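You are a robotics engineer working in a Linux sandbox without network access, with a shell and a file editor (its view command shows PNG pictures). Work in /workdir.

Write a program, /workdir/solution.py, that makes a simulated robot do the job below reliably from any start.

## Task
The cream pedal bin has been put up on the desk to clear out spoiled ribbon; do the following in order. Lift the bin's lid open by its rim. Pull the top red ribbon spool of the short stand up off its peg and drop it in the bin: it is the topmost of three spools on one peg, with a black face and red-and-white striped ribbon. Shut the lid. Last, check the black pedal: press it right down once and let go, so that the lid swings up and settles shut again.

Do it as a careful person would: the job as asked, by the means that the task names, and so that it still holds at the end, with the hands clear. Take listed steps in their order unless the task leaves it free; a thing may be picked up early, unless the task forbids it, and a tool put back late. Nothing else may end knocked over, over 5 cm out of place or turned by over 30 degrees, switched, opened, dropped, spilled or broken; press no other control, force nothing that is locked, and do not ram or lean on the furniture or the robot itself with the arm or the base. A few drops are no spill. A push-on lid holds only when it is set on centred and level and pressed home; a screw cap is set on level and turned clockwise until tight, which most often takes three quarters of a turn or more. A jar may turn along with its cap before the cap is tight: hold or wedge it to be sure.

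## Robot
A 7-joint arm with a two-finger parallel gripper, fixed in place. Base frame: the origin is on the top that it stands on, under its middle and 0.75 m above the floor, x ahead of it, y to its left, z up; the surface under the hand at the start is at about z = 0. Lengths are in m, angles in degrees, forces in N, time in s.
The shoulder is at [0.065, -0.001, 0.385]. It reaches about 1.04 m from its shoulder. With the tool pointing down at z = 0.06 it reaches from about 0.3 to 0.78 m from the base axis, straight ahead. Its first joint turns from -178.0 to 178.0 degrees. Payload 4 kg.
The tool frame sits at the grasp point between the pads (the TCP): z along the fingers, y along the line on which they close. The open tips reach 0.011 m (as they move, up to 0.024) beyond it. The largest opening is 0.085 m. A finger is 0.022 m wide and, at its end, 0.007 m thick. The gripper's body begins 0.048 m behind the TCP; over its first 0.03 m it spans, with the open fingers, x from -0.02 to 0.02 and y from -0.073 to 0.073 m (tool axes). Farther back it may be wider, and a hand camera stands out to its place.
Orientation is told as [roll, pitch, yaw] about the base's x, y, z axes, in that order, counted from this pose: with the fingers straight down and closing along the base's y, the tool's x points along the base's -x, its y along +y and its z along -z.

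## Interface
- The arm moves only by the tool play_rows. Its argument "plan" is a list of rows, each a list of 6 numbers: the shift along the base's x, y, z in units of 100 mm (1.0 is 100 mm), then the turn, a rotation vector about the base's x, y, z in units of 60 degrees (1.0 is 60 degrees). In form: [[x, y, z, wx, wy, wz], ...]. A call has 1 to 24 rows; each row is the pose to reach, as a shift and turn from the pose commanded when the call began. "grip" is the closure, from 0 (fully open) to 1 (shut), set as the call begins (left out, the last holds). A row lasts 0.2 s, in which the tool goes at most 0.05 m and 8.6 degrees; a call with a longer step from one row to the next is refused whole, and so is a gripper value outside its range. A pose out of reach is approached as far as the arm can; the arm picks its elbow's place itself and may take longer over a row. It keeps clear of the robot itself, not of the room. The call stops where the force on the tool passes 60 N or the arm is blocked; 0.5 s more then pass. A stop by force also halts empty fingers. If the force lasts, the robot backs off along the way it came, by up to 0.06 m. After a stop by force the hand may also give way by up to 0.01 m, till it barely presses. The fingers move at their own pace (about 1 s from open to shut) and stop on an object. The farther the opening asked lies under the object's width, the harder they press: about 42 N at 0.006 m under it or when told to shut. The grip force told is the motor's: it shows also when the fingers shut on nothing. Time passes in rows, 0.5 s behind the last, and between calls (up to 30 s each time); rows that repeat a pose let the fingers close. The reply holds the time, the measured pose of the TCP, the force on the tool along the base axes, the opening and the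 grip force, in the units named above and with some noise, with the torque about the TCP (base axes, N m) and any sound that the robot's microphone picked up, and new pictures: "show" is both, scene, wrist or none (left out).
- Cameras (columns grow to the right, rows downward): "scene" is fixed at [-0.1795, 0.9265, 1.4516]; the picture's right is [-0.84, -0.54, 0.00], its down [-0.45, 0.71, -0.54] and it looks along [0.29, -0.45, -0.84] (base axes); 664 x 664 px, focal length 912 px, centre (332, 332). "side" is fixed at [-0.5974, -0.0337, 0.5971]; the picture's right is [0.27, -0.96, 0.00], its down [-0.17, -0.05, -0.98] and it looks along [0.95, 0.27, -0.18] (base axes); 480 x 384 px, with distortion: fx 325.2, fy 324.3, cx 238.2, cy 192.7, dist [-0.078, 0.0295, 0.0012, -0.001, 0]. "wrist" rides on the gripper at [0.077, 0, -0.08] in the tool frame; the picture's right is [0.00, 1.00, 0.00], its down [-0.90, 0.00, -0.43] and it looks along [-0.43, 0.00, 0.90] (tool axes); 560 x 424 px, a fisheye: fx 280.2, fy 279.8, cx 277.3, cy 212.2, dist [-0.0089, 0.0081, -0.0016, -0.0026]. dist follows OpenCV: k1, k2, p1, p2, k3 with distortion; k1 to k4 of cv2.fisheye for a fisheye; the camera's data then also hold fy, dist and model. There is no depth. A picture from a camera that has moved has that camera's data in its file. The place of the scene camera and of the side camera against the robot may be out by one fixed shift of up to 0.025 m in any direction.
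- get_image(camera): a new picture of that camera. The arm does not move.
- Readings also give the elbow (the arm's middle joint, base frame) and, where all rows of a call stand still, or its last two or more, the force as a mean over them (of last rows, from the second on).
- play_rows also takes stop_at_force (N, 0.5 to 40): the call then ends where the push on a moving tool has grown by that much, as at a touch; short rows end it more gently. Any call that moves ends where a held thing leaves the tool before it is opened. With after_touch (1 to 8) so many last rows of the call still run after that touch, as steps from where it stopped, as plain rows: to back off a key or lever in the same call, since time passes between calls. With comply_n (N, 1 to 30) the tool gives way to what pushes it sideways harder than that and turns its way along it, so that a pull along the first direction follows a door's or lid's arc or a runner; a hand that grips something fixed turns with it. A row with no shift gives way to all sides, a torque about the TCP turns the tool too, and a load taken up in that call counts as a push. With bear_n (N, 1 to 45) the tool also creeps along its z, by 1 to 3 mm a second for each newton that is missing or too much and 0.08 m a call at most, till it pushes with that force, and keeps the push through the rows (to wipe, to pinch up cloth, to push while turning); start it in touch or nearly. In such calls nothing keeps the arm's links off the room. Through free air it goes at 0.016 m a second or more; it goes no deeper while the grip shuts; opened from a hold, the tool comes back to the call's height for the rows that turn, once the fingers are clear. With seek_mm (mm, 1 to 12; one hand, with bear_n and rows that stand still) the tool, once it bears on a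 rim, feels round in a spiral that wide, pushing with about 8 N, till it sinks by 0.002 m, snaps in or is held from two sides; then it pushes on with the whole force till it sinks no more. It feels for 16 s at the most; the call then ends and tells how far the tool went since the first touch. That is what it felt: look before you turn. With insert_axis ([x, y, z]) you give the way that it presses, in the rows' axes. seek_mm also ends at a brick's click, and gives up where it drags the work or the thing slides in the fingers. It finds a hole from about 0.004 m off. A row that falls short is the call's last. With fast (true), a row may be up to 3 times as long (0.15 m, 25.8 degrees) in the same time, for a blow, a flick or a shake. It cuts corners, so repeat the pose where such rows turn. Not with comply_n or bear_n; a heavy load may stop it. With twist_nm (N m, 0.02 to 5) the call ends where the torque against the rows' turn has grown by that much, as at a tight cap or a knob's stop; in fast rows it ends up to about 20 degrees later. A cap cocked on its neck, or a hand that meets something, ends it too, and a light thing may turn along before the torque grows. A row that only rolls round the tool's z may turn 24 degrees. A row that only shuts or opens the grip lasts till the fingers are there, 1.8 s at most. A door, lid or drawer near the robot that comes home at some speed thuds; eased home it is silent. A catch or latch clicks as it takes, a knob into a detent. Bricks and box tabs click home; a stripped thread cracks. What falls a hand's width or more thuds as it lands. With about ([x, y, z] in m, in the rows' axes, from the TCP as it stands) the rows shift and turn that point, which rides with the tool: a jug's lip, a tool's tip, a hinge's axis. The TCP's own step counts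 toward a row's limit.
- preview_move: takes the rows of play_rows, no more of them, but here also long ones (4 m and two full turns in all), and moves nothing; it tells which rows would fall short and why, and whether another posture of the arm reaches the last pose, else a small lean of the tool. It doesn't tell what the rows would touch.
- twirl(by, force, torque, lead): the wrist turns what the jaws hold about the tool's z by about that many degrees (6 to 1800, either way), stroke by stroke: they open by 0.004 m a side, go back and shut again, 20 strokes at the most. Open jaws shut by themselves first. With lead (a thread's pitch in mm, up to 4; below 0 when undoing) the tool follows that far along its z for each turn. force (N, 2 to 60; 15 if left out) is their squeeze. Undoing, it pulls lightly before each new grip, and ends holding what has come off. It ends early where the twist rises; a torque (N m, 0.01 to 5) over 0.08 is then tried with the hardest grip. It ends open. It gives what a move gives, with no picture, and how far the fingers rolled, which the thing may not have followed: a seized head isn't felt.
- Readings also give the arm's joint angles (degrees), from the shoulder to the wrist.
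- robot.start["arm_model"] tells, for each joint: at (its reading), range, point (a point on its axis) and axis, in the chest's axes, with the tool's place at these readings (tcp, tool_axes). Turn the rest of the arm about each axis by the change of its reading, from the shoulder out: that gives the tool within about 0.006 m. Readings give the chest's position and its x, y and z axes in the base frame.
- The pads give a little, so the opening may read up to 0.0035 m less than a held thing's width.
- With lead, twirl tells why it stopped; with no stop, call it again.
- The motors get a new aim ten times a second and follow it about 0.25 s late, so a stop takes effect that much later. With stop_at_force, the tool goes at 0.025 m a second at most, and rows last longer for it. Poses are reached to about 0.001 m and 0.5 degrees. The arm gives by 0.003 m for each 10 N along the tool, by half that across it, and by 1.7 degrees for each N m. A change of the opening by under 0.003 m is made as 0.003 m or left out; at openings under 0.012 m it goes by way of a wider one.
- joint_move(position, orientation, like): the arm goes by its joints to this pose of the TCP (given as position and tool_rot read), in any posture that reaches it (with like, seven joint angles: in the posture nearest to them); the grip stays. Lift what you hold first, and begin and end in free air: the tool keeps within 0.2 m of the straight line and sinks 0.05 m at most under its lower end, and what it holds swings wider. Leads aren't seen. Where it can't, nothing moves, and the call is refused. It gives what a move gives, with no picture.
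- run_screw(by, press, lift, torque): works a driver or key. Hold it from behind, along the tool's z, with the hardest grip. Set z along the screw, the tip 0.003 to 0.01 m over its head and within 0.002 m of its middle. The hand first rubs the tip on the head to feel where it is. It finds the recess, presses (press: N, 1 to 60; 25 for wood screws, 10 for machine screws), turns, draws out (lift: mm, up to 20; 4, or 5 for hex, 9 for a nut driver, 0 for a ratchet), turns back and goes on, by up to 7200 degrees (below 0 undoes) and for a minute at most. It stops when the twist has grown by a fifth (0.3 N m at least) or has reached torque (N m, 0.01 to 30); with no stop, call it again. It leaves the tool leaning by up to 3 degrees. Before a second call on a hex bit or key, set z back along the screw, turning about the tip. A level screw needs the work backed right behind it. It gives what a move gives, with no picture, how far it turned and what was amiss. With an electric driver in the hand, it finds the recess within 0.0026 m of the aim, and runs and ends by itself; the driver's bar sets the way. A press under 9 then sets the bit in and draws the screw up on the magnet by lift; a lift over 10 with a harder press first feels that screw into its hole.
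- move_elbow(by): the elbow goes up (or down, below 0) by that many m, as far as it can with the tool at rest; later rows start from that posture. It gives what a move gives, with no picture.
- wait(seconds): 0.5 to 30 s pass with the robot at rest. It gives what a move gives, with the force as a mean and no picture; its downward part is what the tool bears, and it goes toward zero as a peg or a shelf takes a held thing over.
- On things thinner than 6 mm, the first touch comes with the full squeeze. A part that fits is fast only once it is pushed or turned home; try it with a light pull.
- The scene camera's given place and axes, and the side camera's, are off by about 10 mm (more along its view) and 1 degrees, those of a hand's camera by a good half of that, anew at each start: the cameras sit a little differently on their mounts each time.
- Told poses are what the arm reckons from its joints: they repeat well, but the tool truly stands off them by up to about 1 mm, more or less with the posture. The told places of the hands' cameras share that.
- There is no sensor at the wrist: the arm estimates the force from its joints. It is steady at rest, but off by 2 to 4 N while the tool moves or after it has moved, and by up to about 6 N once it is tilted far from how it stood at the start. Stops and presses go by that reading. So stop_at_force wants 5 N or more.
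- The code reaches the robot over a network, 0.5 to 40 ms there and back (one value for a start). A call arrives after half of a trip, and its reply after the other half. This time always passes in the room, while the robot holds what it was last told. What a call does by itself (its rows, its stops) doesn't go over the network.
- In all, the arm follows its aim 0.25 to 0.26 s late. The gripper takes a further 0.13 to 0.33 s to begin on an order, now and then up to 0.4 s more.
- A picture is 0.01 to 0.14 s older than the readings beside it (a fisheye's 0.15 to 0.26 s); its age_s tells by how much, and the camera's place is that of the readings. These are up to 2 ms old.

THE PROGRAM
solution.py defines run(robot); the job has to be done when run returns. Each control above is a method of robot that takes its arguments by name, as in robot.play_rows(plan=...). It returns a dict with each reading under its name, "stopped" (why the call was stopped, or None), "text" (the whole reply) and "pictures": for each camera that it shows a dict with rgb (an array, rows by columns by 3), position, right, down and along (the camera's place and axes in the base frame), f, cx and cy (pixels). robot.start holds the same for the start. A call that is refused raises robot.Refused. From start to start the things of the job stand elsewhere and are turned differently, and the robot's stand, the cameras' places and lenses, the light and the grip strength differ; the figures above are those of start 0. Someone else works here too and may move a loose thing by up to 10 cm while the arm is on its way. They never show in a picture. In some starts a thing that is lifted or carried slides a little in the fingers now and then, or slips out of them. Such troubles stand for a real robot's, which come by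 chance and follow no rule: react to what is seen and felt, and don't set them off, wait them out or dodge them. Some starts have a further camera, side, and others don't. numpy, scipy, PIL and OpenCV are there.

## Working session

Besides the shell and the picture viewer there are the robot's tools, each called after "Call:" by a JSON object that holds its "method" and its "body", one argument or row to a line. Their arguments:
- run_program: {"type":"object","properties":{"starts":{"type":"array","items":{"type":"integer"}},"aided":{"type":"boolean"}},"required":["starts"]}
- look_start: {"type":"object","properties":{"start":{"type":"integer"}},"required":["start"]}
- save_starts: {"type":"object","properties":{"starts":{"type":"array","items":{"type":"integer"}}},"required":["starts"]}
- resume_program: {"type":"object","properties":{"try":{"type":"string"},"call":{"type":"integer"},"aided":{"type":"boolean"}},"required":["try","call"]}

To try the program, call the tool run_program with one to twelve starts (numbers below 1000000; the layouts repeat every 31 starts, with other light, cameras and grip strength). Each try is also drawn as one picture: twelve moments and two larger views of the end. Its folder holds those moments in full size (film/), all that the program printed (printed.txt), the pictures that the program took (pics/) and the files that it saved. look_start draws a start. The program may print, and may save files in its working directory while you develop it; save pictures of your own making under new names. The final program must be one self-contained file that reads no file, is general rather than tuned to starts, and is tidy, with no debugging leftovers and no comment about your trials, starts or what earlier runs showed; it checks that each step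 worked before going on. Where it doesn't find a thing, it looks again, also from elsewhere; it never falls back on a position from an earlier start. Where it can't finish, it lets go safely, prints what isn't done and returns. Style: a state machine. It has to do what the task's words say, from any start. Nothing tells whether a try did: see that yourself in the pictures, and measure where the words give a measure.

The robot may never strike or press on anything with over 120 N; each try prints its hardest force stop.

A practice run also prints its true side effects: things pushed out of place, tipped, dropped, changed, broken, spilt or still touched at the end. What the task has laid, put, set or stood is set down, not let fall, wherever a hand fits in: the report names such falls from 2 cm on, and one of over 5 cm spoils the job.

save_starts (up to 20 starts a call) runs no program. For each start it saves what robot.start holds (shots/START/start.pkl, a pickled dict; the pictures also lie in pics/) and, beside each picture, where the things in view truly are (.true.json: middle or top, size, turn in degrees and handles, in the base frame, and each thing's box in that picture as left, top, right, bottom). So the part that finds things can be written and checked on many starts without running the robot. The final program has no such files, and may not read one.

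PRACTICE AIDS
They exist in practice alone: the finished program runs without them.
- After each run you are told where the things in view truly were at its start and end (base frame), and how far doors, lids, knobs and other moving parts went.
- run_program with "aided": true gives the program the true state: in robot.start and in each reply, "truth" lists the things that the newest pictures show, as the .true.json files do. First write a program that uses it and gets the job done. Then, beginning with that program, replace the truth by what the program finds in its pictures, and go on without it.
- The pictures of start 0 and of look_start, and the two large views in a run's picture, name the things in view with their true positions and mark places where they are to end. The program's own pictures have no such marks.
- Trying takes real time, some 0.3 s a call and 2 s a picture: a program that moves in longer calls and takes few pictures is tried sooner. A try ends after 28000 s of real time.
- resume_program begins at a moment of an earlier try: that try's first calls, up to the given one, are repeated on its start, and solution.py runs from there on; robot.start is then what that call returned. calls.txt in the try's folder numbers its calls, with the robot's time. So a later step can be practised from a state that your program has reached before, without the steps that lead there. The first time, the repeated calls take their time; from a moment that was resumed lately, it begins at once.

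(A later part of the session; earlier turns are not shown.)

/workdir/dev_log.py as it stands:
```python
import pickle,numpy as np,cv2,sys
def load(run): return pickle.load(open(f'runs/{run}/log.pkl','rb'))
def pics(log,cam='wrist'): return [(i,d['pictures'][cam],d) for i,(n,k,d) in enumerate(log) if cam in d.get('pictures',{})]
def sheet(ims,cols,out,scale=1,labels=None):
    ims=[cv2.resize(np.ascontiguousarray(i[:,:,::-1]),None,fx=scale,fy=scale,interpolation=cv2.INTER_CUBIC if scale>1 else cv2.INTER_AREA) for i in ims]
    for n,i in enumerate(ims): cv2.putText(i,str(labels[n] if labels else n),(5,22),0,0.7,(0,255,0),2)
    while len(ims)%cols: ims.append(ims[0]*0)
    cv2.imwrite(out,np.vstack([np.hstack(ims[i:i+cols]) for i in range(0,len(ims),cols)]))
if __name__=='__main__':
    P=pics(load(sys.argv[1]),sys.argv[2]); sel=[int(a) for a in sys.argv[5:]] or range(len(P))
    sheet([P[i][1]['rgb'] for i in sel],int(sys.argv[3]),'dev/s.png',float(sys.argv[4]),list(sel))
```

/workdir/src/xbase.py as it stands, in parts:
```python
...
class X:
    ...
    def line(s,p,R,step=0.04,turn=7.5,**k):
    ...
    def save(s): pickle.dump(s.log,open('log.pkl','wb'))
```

View /workdir/dev/s.png

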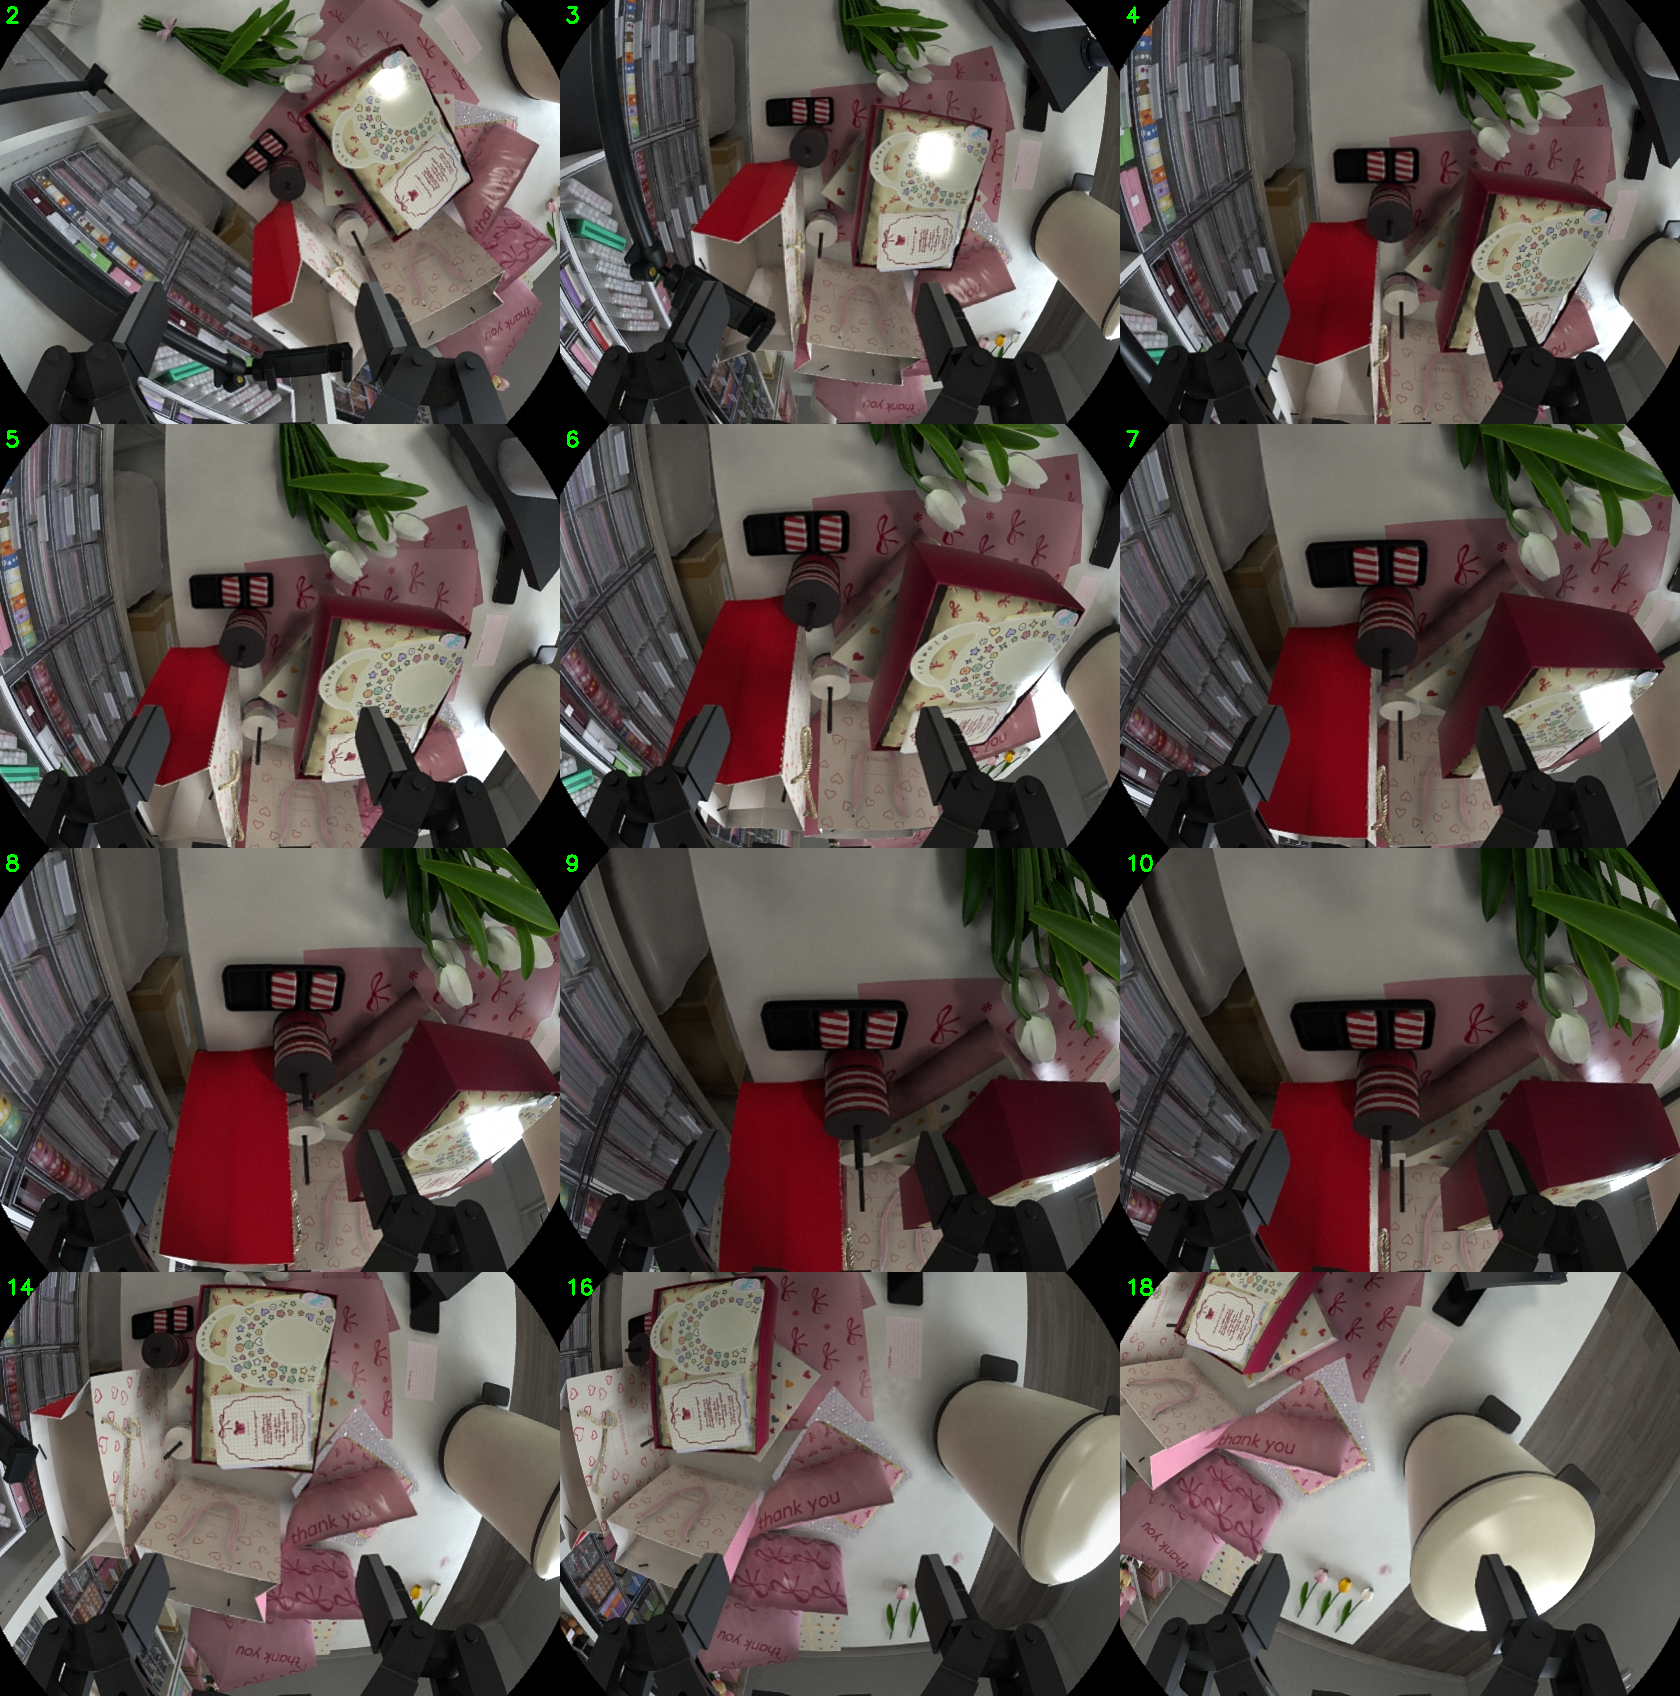

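```bash
cd /workdir; cat > dev_cam.py <<'E'
import numpy as np,cv2,pickle
from scipy.spatial.transform import Rotation as Rot
from scipy.optimize import least_squares
from dev_log import *
DOWN=np.diag([-1.,1,-1]); Z=np.array([0,0,1.])
def rpy2R(a): return Rot.from_euler('xyz',a,degrees=True).as_matrix()@DOWN
def rot(axis,deg): 
    a=np.asarray(axis,float); return Rot.from_rotvec(a/np.linalg.norm(a)*np.radians(deg)).as_matrix()
class Cam:
    def __init__(s,p,fix=np.zeros(6)):
        s.p=p; s.rgb=p['rgb']
        R=np.array([p['right'],p['down'],p['along']]).T; u,_,v=np.linalg.svd(R); s.R0=u@v; s.o0=np.array(p['position'])
        s.f=np.array([p['f'],p.get('fy',p['f'])]); s.c=np.array([p['cx'],p['cy']]); s.model=p.get('model'); s.k=np.array(p.get('dist',[0]*5),float)
        s.fix(fix)
    def fix(s,x): s.o=s.o0+s.R0@x[:3]; s.R=s.R0@Rot.from_rotvec(x[3:6]).as_matrix()
    def local(s,px):
        m=(np.asarray(px,float).reshape(-1,2)-s.c)/s.f
        if s.model=='fisheye':
            r=np.linalg.norm(m,axis=1)+1e-12; t=r.copy()
            for _ in range(8): t=r/(1+s.k[0]*t**2+s.k[1]*t**4+s.k[2]*t**6+s.k[3]*t**8)
            return np.c_[m/r[:,None]*np.sin(t)[:,None],np.cos(t)]
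        m=cv2.undistortPoints(m[:,None],np.eye(3),s.k)[:,0]
        d=np.c_[m,np.ones(len(m))]; return d/np.linalg.norm(d,axis=1)[:,None]
    def rays(s,px): return s.local(px)@s.R.T
    def proj(s,P):
        P=np.asarray(P,float); q=(P.reshape(-1,3)-s.o)@s.R
        if s.model=='fisheye':
            r=np.hypot(q[:,0],q[:,1])+1e-12; t=np.arctan2(r,q[:,2]); td=t*(1+s.k[0]*t**2+s.k[1]*t**4+s.k[2]*t**6+s.k[3]*t**8)
            m=q[:,:2]*(td/r)[:,None]
        else:
            m=q[:,:2]/q[:,2:]; r2=(m**2).sum(1)[:,None]; x,y=m[:,:1],m[:,1:]; k=s.k
            m=m*(1+k[0]*r2+k[1]*r2**2+k[4]*r2**3)+np.c_[2*k[2]*x*y+k[3]*(r2+2*x*x),k[2]*(r2+2*y*y)+2*k[3]*x*y]
        return (m*s.f+s.c).reshape(P.shape[:-1]+(2,))
def tri(obs):
    A=np.zeros((3,3));b=np.zeros(3)
    for c,px in obs:
        d=c.rays(px)[0]; M=np.eye(3)-np.outer(d,d); A+=M;b+=M@c.o
    P=np.linalg.solve(A,b); return P,[round(float(np.linalg.norm(c.proj(P)-px)),1) for c,px in obs]
def feats(c):
    g=cv2.cvtColor(c.rgb,cv2.COLOR_RGB2GRAY); g=cv2.createCLAHE(2.0,(6,6)).apply(g)
    k,d=cv2.SIFT_create(2000,contrastThreshold=0.02,enable_precise_upscale=True).detectAndCompute(g,None)
    return np.array([a.pt for a in k]),d
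def calib(C,off=0):
    F=[feats(c) for c in C]; bf=cv2.BFMatcher(); M=[]
    for i in range(len(C)):
        for j in range(i):
            if np.linalg.norm(C[i].o-C[j].o)<0.02: continue
            m=[a for a,b in bf.knnMatch(F[i][1],F[j][1],k=2) if a.distance<0.7*b.distance]
            pi=F[i][0][[a.queryIdx for a in m]]; pj=F[j][0][[a.trainIdx for a in m]]
            k=np.linalg.norm(pi-pj,axis=1)>3
            if k.sum()>15: M.append((i,j,C[i].local(pi[k]+off),C[j].local(pj[k]+off)))
    def res(x):
        for c in C: c.fix(x)
        o=[]
        for i,j,a,b in M:
            a=a@C[i].R.T;b=b@C[j].R.T;t=C[i].o-C[j].o;t/=np.linalg.norm(t)
            na=np.cross(t,a);nb=np.cross(t,b)
            o.append((na*b).sum(1)/np.sqrt((na**2).sum(1)+(nb**2).sum(1))*280)
        return np.concatenate(o)
    x=np.zeros(6)
    for fs in (3,1,0.4): x=least_squares(res,x,loss='cauchy',f_scale=fs,x_scale=0.01).x
    r=res(x); print('n',len(r),'med',np.median(abs(r)).round(3),'before',np.median(abs(res(x*0))).round(3),'mm',(x[:3]*1000).round(1),'deg',np.degrees(x[3:]).round(2)); res(x)
    return x,M
E
python3 -c "
from dev_cam import *
P=pics(load('003_start0')); C=[Cam(p) for _,p,_ in P]
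for sel in ([0,1,2,3,4],[2,3,4,5,6,7,8],[12,13,14,15,16,17,18],[0,3,6,13,16],range(19)):
  for off in (0,0.5):
    x,M=calib([C[i] for i in sel],off)
np.save('dev/fix0.npy',x)
"
```

```text
n 1270 med 0.221 before 1.032 mm [  7.6 -21.   28.8] deg [0.16 0.41 0.06]
n 1270 med 0.224 before 1.019 mm [  7.5 -21.9  30.4] deg [0.25 0.31 0.05]
n 2204 med 0.344 before 0.793 mm [ 7.9 -6.5 -1.3] deg [0.23 0.32 0.05]
n 2204 med 0.347 before 0.791 mm [ 7.8 -6.7 -1.3] deg [0.31 0.23 0.05]
n 3747 med 0.208 before 0.971 mm [  7.5 -18.4  25.6] deg [ 0.25  0.42 -0.19]
n 3747 med 0.206 before 0.785 mm [  7.4 -20.1  28.1] deg [ 0.31  0.32 -0.18]
n 820 med 0.272 before 1.334 mm [ 7.5 -5.  -1.7] deg [ 0.35  0.47 -0.19]
n 820 med 0.275 before 1.168 mm [ 7.6 -5.4 -1.5] deg [ 0.43  0.37 -0.19]
n 13747 med 0.338 before 1.108 mm [ 7.1 -5.7 -1.4] deg [ 0.26  0.46 -0.16]
n 13747 med 0.336 before 1.019 mm [ 7.  -6.  -1.3] deg [ 0.34  0.36 -0.16]
```

```bash
cd /workdir; cat >> dev_cam.py <<'E'
def zoom(rgb,box,k=3,gamma=0.6,tick=20):
    x0,y0,x1,y1=box
    M=np.array([[k,0,-k*x0],[0,k,-k*y0]],float)
    im=cv2.warpAffine((255*(rgb/255.)**gamma).astype(np.uint8),M,(int((x1-x0)*k),int((y1-y0)*k)),flags=cv2.INTER_CUBIC)
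    for x in range(x0-x0%tick+tick,x1,tick):
        for y in range(y0-y0%tick+tick,y1,tick): cv2.circle(im,(int((x-x0)*k),int((y-y0)*k)),1,(0,255,255),-1)
        cv2.putText(im,str(x),(int((x-x0)*k)-12,im.shape[0]-4),0,0.4,(0,255,255),1)
    for y in range(y0-y0%tick+tick,y1,tick): cv2.putText(im,str(y),(0,int((y-y0)*k)+4),0,0.4,(0,255,255),1)
    return im
E
python3 -c "
from dev_cam import *
P=pics(load('003_start0'))
sheet([zoom(P[3][1]['rgb'],(70,80,370,380),2.7),zoom(P[4][1]['rgb'],(130,120,430,420),2.7),zoom(P[6][1]['rgb'],(100,70,400,370),2.7),zoom(P[9][1]['rgb'],(160,120,460,420),2.7)],2,'dev/s.png',1,[3,4,6,9])
"
```

```text
(no output)
```

View /workdir/dev/s.png

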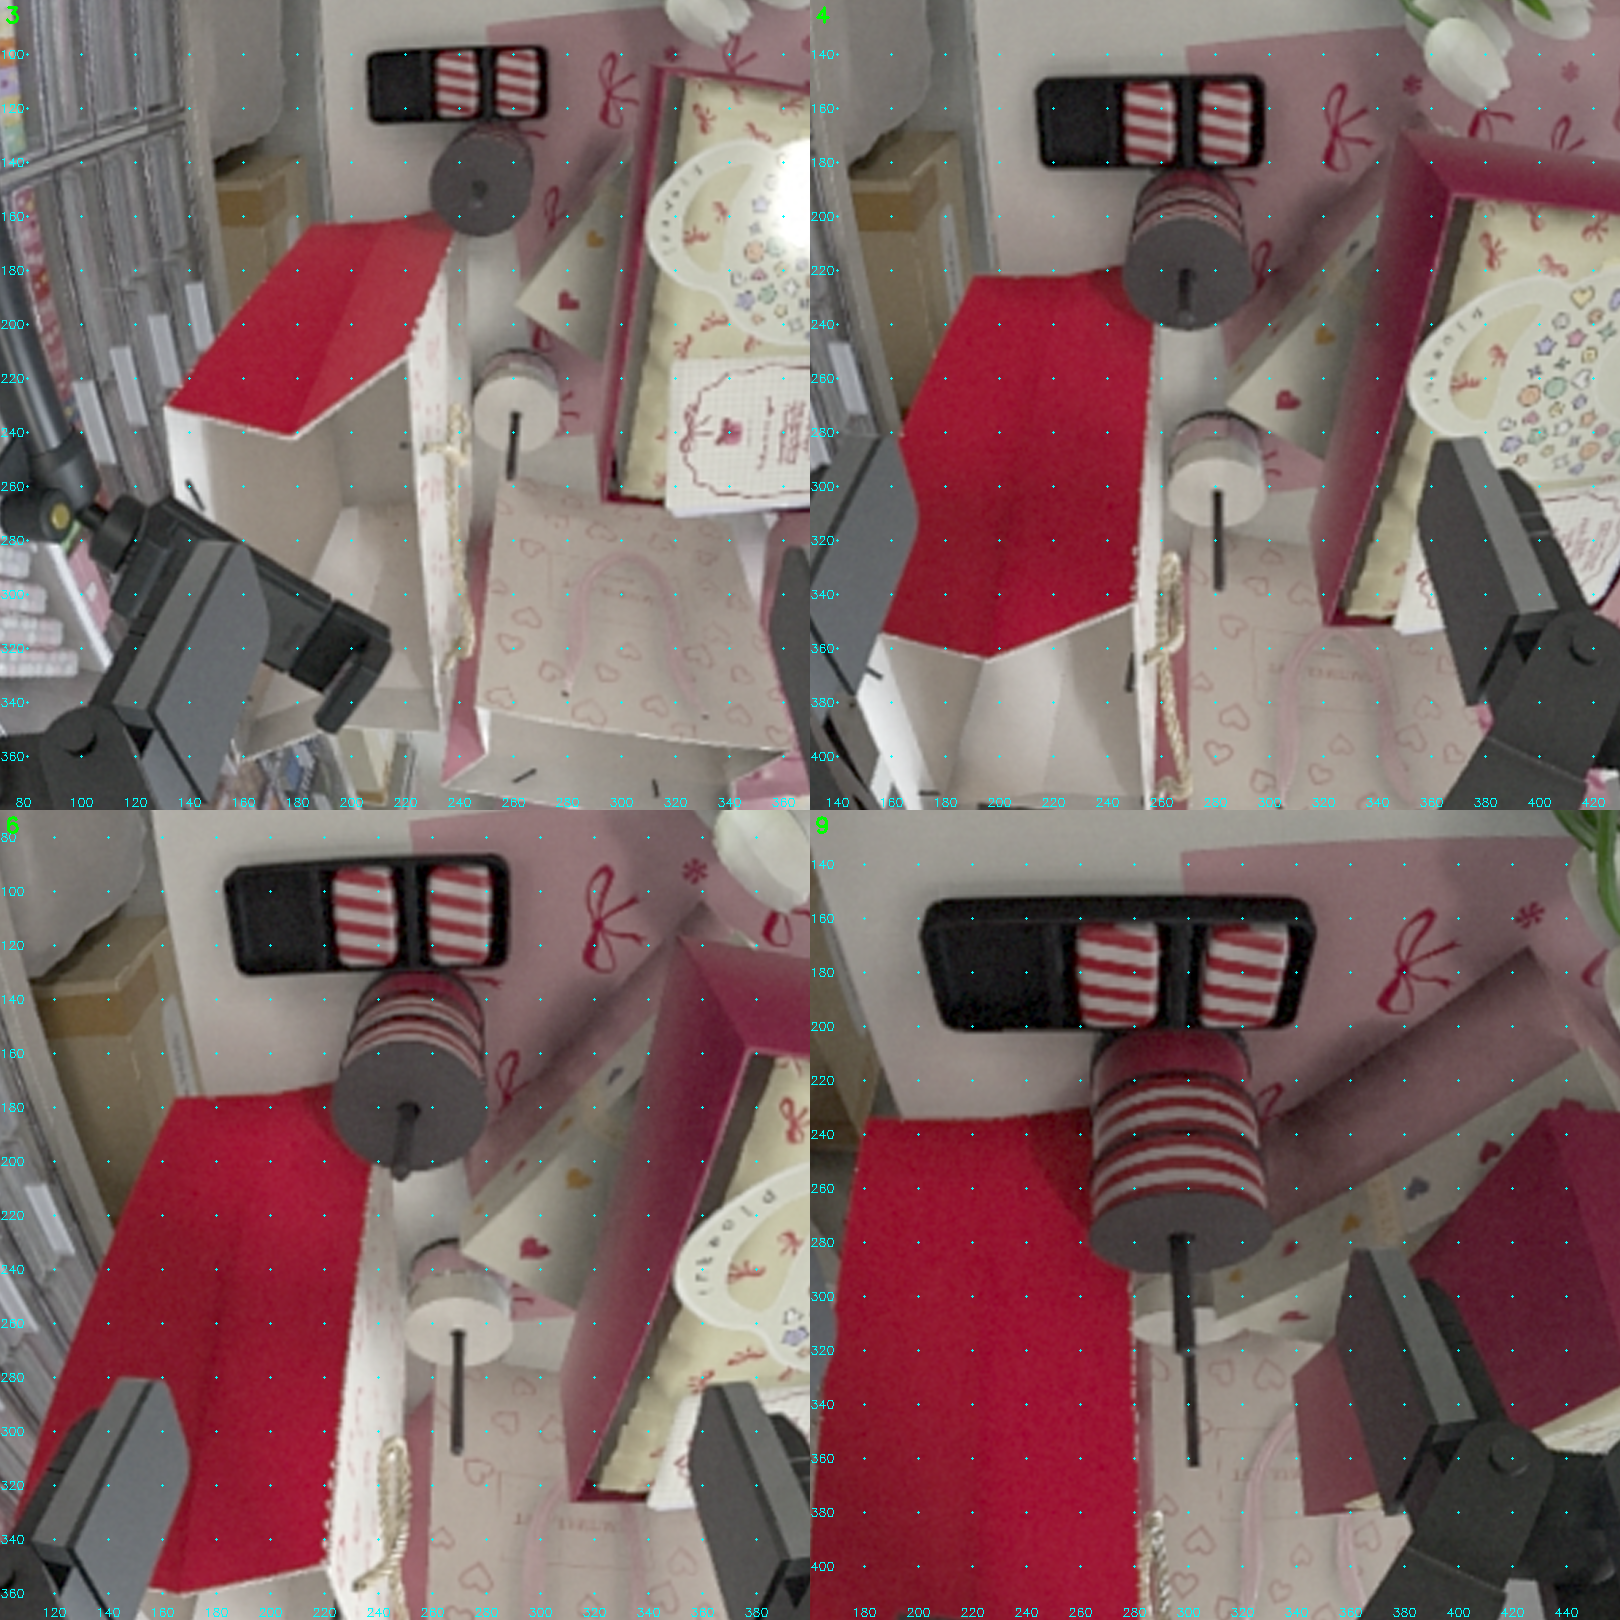

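```bash
cd /workdir; cat > dev_m1.py <<'E'
from dev_cam import *
P=pics(load('003_start0')); C=[Cam(p,np.load('dev/fix0.npy')) for _,p,_ in P]
org={3:(70,80,0,0),4:(130,120,810,0),6:(100,70,0,810),9:(160,120,810,810)}
def px(v,x,y): o=org[v]; return np.array([o[0]+(x-o[2])/2.7,o[1]+(y-o[3])/2.7])
D=rot(Z,45); sp=np.array([0.57,-0.07,0])
def T(name,*obs):
    p,e=tri([(C[v],px(v,x,y)) for v,x,y in obs]); print(name,((p-sp)@D).round(3),e)
T('peg top',(3,479,188),(4,1185,317),(6,400,1172),(9,1184,1352))
T('peg foot',(3,481,181),(4,1189,275),(6,409,1108),(9,1181,1238))
T('bag top near',(3,409,353),(4,1135,603),(6,327,1564))
T('bag top mid',(3,295,436),(4,986,658),(6,178,1592))
T('bag top far',(3,167,406),(4,886,634))
T('bag bot far',(3,312,226),(4,973,278),(6,174,1100),(9,867,1120))
T('low box corner',(3,518,308),(4,1228,402),(6,463,1251),(9,1216,1318))
T('gift box near',(3,655,68),(4,1451,194),(6,748,1049))
T('gift box far',(3,602,500),(4,1325,623),(6,573,1500))
T('pouch',(3,647,225),(4,1408,378),(6,675,1275))
T('tray a',(3,368,54),(4,1036,82),(6,226,875),(9,922,905))
T('tray b',(3,547,47),(4,1264,76),(6,508,856),(9,1313,902))
T('peg2 top',(3,511,477),(4,1218,589),(6,457,1452),(9,1194,1464))
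T('pink bag',(3,477,706),(3,477,706),(4,1190,810)) if 0 else 0
E
python3 dev_m1.py; python3 -c "
from dev_cam import *
P=pics(load('003_start0'))
sheet([zoom(P[2][1]['rgb'],(100,274,400,424),2.7),zoom(P[3][1]['rgb'],(0,230,300,380),2.7),zoom(P[1][1]['rgb'],(100,274,400,424),2.7),zoom(P[13][1]['rgb'],(0,200,300,350),2.7),zoom(P[14][1]['rgb'],(230,150,530,300),2.7),zoom(P[16][1]['rgb'],(130,130,430,280),2.7),zoom(P[18][1]['rgb'],(0,80,300,230),2.7),zoom(P[15][1]['rgb'],(180,120,480,270),2.7)],2,'dev/s.png',1,[2,3,1,13,14,16,18,15])
"
```

```text
peg top [-0.005 -0.001  0.132] [2.8, 2.2, 1.9, 2.6]
peg foot [-0.002 -0.001  0.086] [0.7, 1.1, 0.5, 0.8]
bag top near [ 0.035 -0.017  0.271] [0.3, 0.5, 0.2]
bag top mid [ 0.079 -0.079  0.271] [1.0, 0.4, 1.0]
bag top far [ 0.054 -0.122  0.287] [8.3, 10.1]
bag bot far [ 0.047 -0.149 -0.   ] [0.5, 0.3, 0.9, 0.2]
low box corner [0.085 0.021 0.085] [0.5, 0.9, 0.5, 0.7]
gift box near [-0.085  0.1    0.182] [2.1, 1.1, 2.5]
gift box far [0.183 0.078 0.174] [0.2, 0.4, 0.2]
pouch [0.    0.095 0.182] [0.5, 0.9, 1.0]
tray a [-0.087 -0.093  0.002] [0.4, 0.3, 1.1, 0.9]
tray b [-0.089  0.042  0.004] [0.8, 0.2, 0.3, 1.4]
peg2 top [0.19  0.017 0.138] [0.4, 0.3, 0.5, 0.3]
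```

View /workdir/dev/s.png

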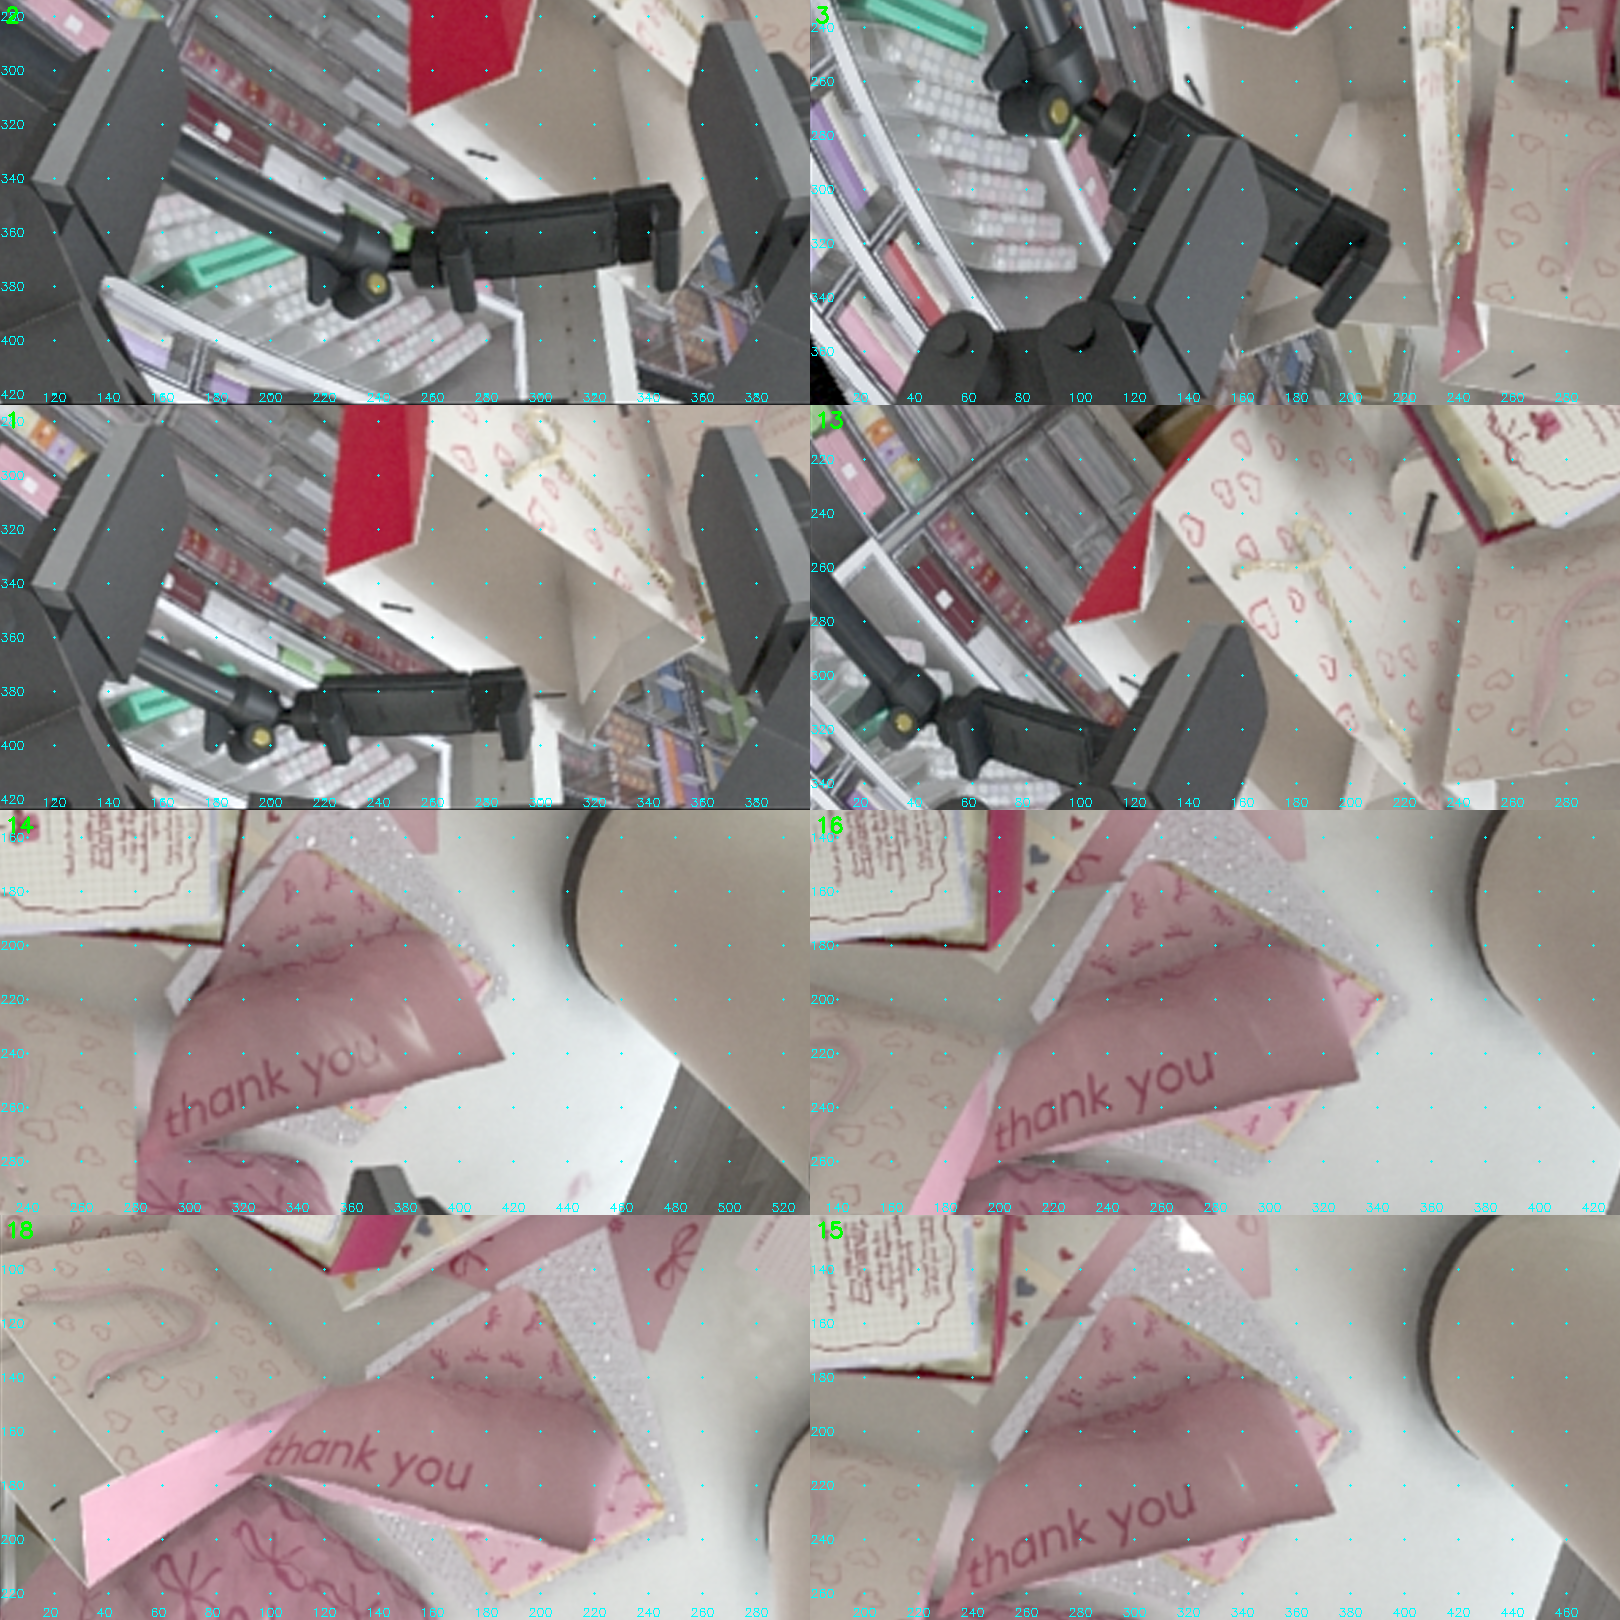

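```bash
cd /workdir; cat > dev_m2.py <<'E'
from dev_cam import *
P=pics(load('003_start0')); C=[Cam(p,np.load('dev/fix0.npy')) for _,p,_ in P]
org={2:(100,274,0,0),3:(0,230,810,0),1:(100,274,0,405),13:(0,200,810,405),14:(230,150,0,810),16:(130,130,810,810),18:(0,80,0,1215),15:(180,120,810,1215)}
def px(v,x,y): o=org[v]; return np.array([o[0]+(x-o[2])/2.7,o[1]+(y-o[3])/2.7])
D=rot(Z,45); sp=np.array([0.57,-0.07,0])
def T(name,*obs):
    p,e=tri([(C[v],px(v,x,y)) for v,x,y in obs]); print(name,((p-sp)@D).round(3),e)
T('gold',(2,376,284),(3,1058,111),(1,262,737),(13,904,722))
T('jaw tip',(2,666,291),(3,1325,320),(1,519,758))
T('jaw low corner',(2,670,186),(3,1375,212),(1,521,670))
T('cradle low corner',(2,443,208),(3,1169,92),(1,321,676),(13,982,691))
T('pillow top R',(14,505,1058),(16,1358,1078),(18,590,1551),(15,1334,1513))
T('pillow top L',(14,140,1168),(18,226,1473))
T('parcel corner',(14,492,975),(16,1385,996),(18,664,1507),(15,1340,1436))
T('pinkbag',(18,88,1587),(18,88,1587),(14,130,1290)) if 0 else 0
# mast from scene pictures
def S(s): return Cam(pickle.load(open(f'shots/{s}/start.pkl','rb'))['pictures']['scene'])
def U(name,*obs):
    p,e=tri([(S(s),np.array([x-664*(s%3),y-664*(s//3)])) for s,x,y in obs]); print(name,p.round(3),e)
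U('mast foot',(0,514,411),(1,1063,267),(2,1725,364),(3,594,1184),(4,1112,1222),(5,1729,1033))
U('mast step',(0,611,133),(2,1755,113),(5,1740,732))
U('led',(0,572,28),(2,1735,52),(4,1257,1239))
U('plate a',(0,515,437),(1,1085,278),(3,587,1214),(4,1085,1215),(5,1748,1026))
U('plate b',(0,407,382),(1,1027,310),(2,1685,400),(3,473,1123))
U('plate c',(1,931,221),(2,1607,334),(4,1140,1056),(5,1576,1021))
E
python3 dev_m2.py
```

```text
gold [ 0.02  -0.101  0.419] [0.3, 0.5, 0.3, 0.4]
jaw tip [ 0.107 -0.031  0.417] [1.2, 1.1, 0.7]
jaw low corner [ 0.094 -0.015  0.379] [2.2, 4.1, 1.5]
cradle low corner [ 0.036 -0.083  0.383] [0.7, 1.2, 1.2, 1.0]
pillow top R [0.309 0.494 0.127] [0.3, 0.6, 1.2, 0.9]
pillow top L [0.38  0.22  0.153] [0.2, 0.2]
parcel corner [0.297 0.535 0.012] [1.1, 0.4, 0.5, 1.7]
mast foot [-0.061  0.167  0.1  ] [5.6, 10.6, 3.7, 26.3, 9.8, 7.2]
mast step [-0.061  0.16   0.726] [13.9, 11.1, 8.1]
led [0.01  0.153 0.837] [15.4, 16.0, 30.2]
plate a [-0.067  0.209  0.098] [4.9, 13.8, 33.3, 38.5, 8.1]
plate b [0.106 0.233 0.125] [8.3, 13.3, 11.9, 21.5]
plate c [ 0.12  -0.117  0.17 ] [4.6, 11.9, 5.0, 24.4]
```

```bash
cd /workdir; cat > dev_k1.py <<'E'
from dev_cam import *
L=load('003_start0'); am=L[0][2]['arm_model']; ch=np.array(L[0][2]['chest position'])
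at=np.radians(am['at']); PT=np.array(am['point'])+ch; AX=np.array(am['axis']); AX/=np.linalg.norm(AX,axis=1)[:,None]
def fk(q):
    R=np.eye(3);t=np.zeros(3);P=[];A=[]
    for i in range(7):
        P.append(R@PT[i]+t);A.append(R@AX[i]); r=Rot.from_rotvec(AX[i]*(q[i]-at[i])).as_matrix()
        t=t+R@(PT[i]-r@PT[i]);R=R@r
    return R@(am['tcp']+ch)+t,R@np.array(am['tool_axes']).T,np.array(P),np.array(A)
def step(q,p,R):
    for _ in range(5):
        p0,R0,P,A=fk(q); J=np.r_[np.cross(A,p0-P).T,A.T]
        q=q+np.linalg.pinv(J)@np.r_[p-p0,Rot.from_matrix(R@R0.T).as_rotvec()]
    return q
if __name__=='__main__':
  print(np.round(fk(np.zeros(7))[2],4),np.round(fk(np.zeros(7))[3],3),fk(np.zeros(7))[:2])
  prev=L[0][2]
  for n,k,d in L:
    if n in('play_rows',):
        q=np.radians(d['joint angles']); p,R,P,A=fk(q)
        q0=np.radians(prev['joint angles']); p0,R0,_,_=fk(q0); w=Rot.from_matrix(R@R0.T).as_rotvec()
        for s in np.linspace(0,1,30): q0=step(q0,p0+(p-p0)*s,Rot.from_rotvec(w*s).as_matrix()@R0)
        print(((p-d['position'])*1000).round(1),np.degrees(Rot.from_matrix(R@rpy2R(d['tool_rot']).T).as_rotvec()).round(1),'minnorm err',np.degrees(q-q0).round(1),len(k['plan']))
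    if 'joint angles' in d: prev=d
E
python3 dev_k1.py
```

```text
[[ 6.0100e-02  1.0000e-04  2.5660e-01]
 [ 6.0100e-02 -5.2000e-03  3.8490e-01]
 [ 6.0100e-02 -1.1600e-02  5.9530e-01]
 [ 6.0100e-02 -5.3000e-03  8.0570e-01]
 [ 6.0100e-02  1.2000e-03  1.0141e+00]
 [ 6.0100e-02  1.3000e-03  1.1200e+00]
 [ 6.0100e-02  1.5000e-03  1.2875e+00]] [[ 0.  0.  1.]
 [-0.  1.  0.]
 [-0. -0. -1.]
 [ 0.  1. -0.]
 [-0. -0. -1.]
 [ 0.  1. -0.]
 [-0. -0. -1.]] (array([6.00867755e-02, 1.41048564e-03, 1.42954679e+00]), array([[-1.00000930e+00, -1.56740821e-04,  1.24092691e-04],
       [ 1.67773191e-04, -1.00001232e+00,  8.59767685e-05],
       [ 1.36237865e-04,  9.52761909e-05,  1.00001141e+00]]))
[0.2 0.  0.2] [-0.   0.   0.1] minnorm err [-0.  0.  0. -0. -0.  0.  0.] 3
[0.4 0.6 0.8] [ 0.  -0.1  0.1] minnorm err [-0.  -0.2 -0.4 -0.   0.3 -0.2 -0.2] 3
[-0.1 -0.1 -0.2] [-0.   0.  -0.1] minnorm err [-0.3 -0.4 -1.1 -0.   0.7 -0.3 -0.5] 7
[-0.8 -0.1 -0.3] [-0.   0.1 -0.1] minnorm err [ 0.2  0.3  0.6  0.  -0.4  0.2  0.4] 4
[0.5 0.4 0.1] [-0.  -0.1  0. ] minnorm err [-0.1 -0.1 -0.2 -0.   0.1 -0.1 -0.2] 1
[ 0.3 -0.   0.3] [0. 0. 0.] minnorm err [ 0.3  0.3  0.6  0.  -0.3  0.3  0.3] 3
[0.2 0.4 0.1] [-0.  -0.   0.1] minnorm err [-0.3 -0.3 -0.6 -0.   0.3 -0.4 -0.3] 2
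[-0.1  0.3 -0.2] [ 0.  0. -0.] minnorm err [-0.1 -0.1 -0.3 -0.   0.1 -0.2 -0.1] 2
[-0.2  0.   0.2] [ 0.  -0.  -0.1] minnorm err [ 0.2  0.1  0.4  0.  -0.2  0.3  0.1] 2
[0.  0.2 0. ] [-0.  -0.1  0.1] minnorm err [-0.2 -0.1 -0.3 -0.   0.1 -0.2 -0.1] 1
[ 0.5  0.1 -0.1] [-0.   0.   0.1] minnorm err [-0.1 -0.1 -0.2 -0.   0.1 -0.1 -0.1] 4
[ 0.1  0.5 -0.1] [-0.   0.1 -0. ] minnorm err [-0.3  0.6  0.7 -0.  -0.6  0.5  0.7] 9
[0.2 0.3 0.4] [ 0.  -0.   0.1] minnorm err [ 0.  -0.1 -0.2  0.   0.1 -0.1 -0.1] 5
[-0.6 -0.  -0.1] [ 0.   0.1 -0. ] minnorm err [-0.1 -0.3 -0.8 -0.   0.5 -0.3 -0.4] 5
[ 0.2 -0.1 -0. ] [-0.1  0.   0. ] minnorm err [ 0.1  0.3  0.7  0.  -0.5  0.3  0.4] 3
[ 0.3 -0.1 -0.1] [-0.  0.  0.] minnorm err [-0.1 -0.3 -0.7 -0.   0.4 -0.3 -0.4] 2
[ 0.6 -0.8  0.1] [ 0.   0.  -0.1] minnorm err [ 0.1  0.3  0.6  0.  -0.4  0.2  0.3] 5
[-0.1  0.2  0.4] [-0. -0. -0.] minnorm err [-0.1 -0.2 -0.6 -0.   0.4 -0.2 -0.3] 2
```

```bash
cd /workdir; cat > dev_h.py <<'E'
from dev_cam import *
ims=[]
for s,cam in [(2,'scene'),(5,'scene'),(1,'scene'),(13,'scene'),(20,'scene'),(23,'scene'),(27,'scene'),(28,'scene')]:
    d=pickle.load(open(f'shots/{s}/start.pkl','rb')); c=Cam(d['pictures'][cam]); p=np.array(d['position']); R=rpy2R(d['tool_rot'])
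    m=c.proj(p+R@[0,0,-0.14]); k=400/(0.45*c.f[0]/np.linalg.norm(p-c.o))*1.2
    im=cv2.warpAffine((255*(c.rgb/255.)**0.7).astype(np.uint8),np.array([[k,0,200-k*m[0]],[0,k,260-k*m[1]]]),(400,520),flags=cv2.INTER_CUBIC)
    def L(a,b,col):
        u=((c.proj(p+np.array([a,b])@R.T)-m)*k+[200,260]).astype(int); cv2.line(im,tuple(map(int,u[0])),tuple(map(int,u[1])),col,1)
    L([0,0,0],[0,0,-0.31],(0,0,255))
    for z in (0,-0.08,-0.142,-0.2,-0.31): L([0,0,z],[0.077,0,z],(255,0,0)); L([0,-0.073,z],[0,0.073,z],(0,255,0))
    ims.append(im)
sheet(ims,4,'dev/s.png')
E
python3 dev_h.py
```

```text
(no output)
```

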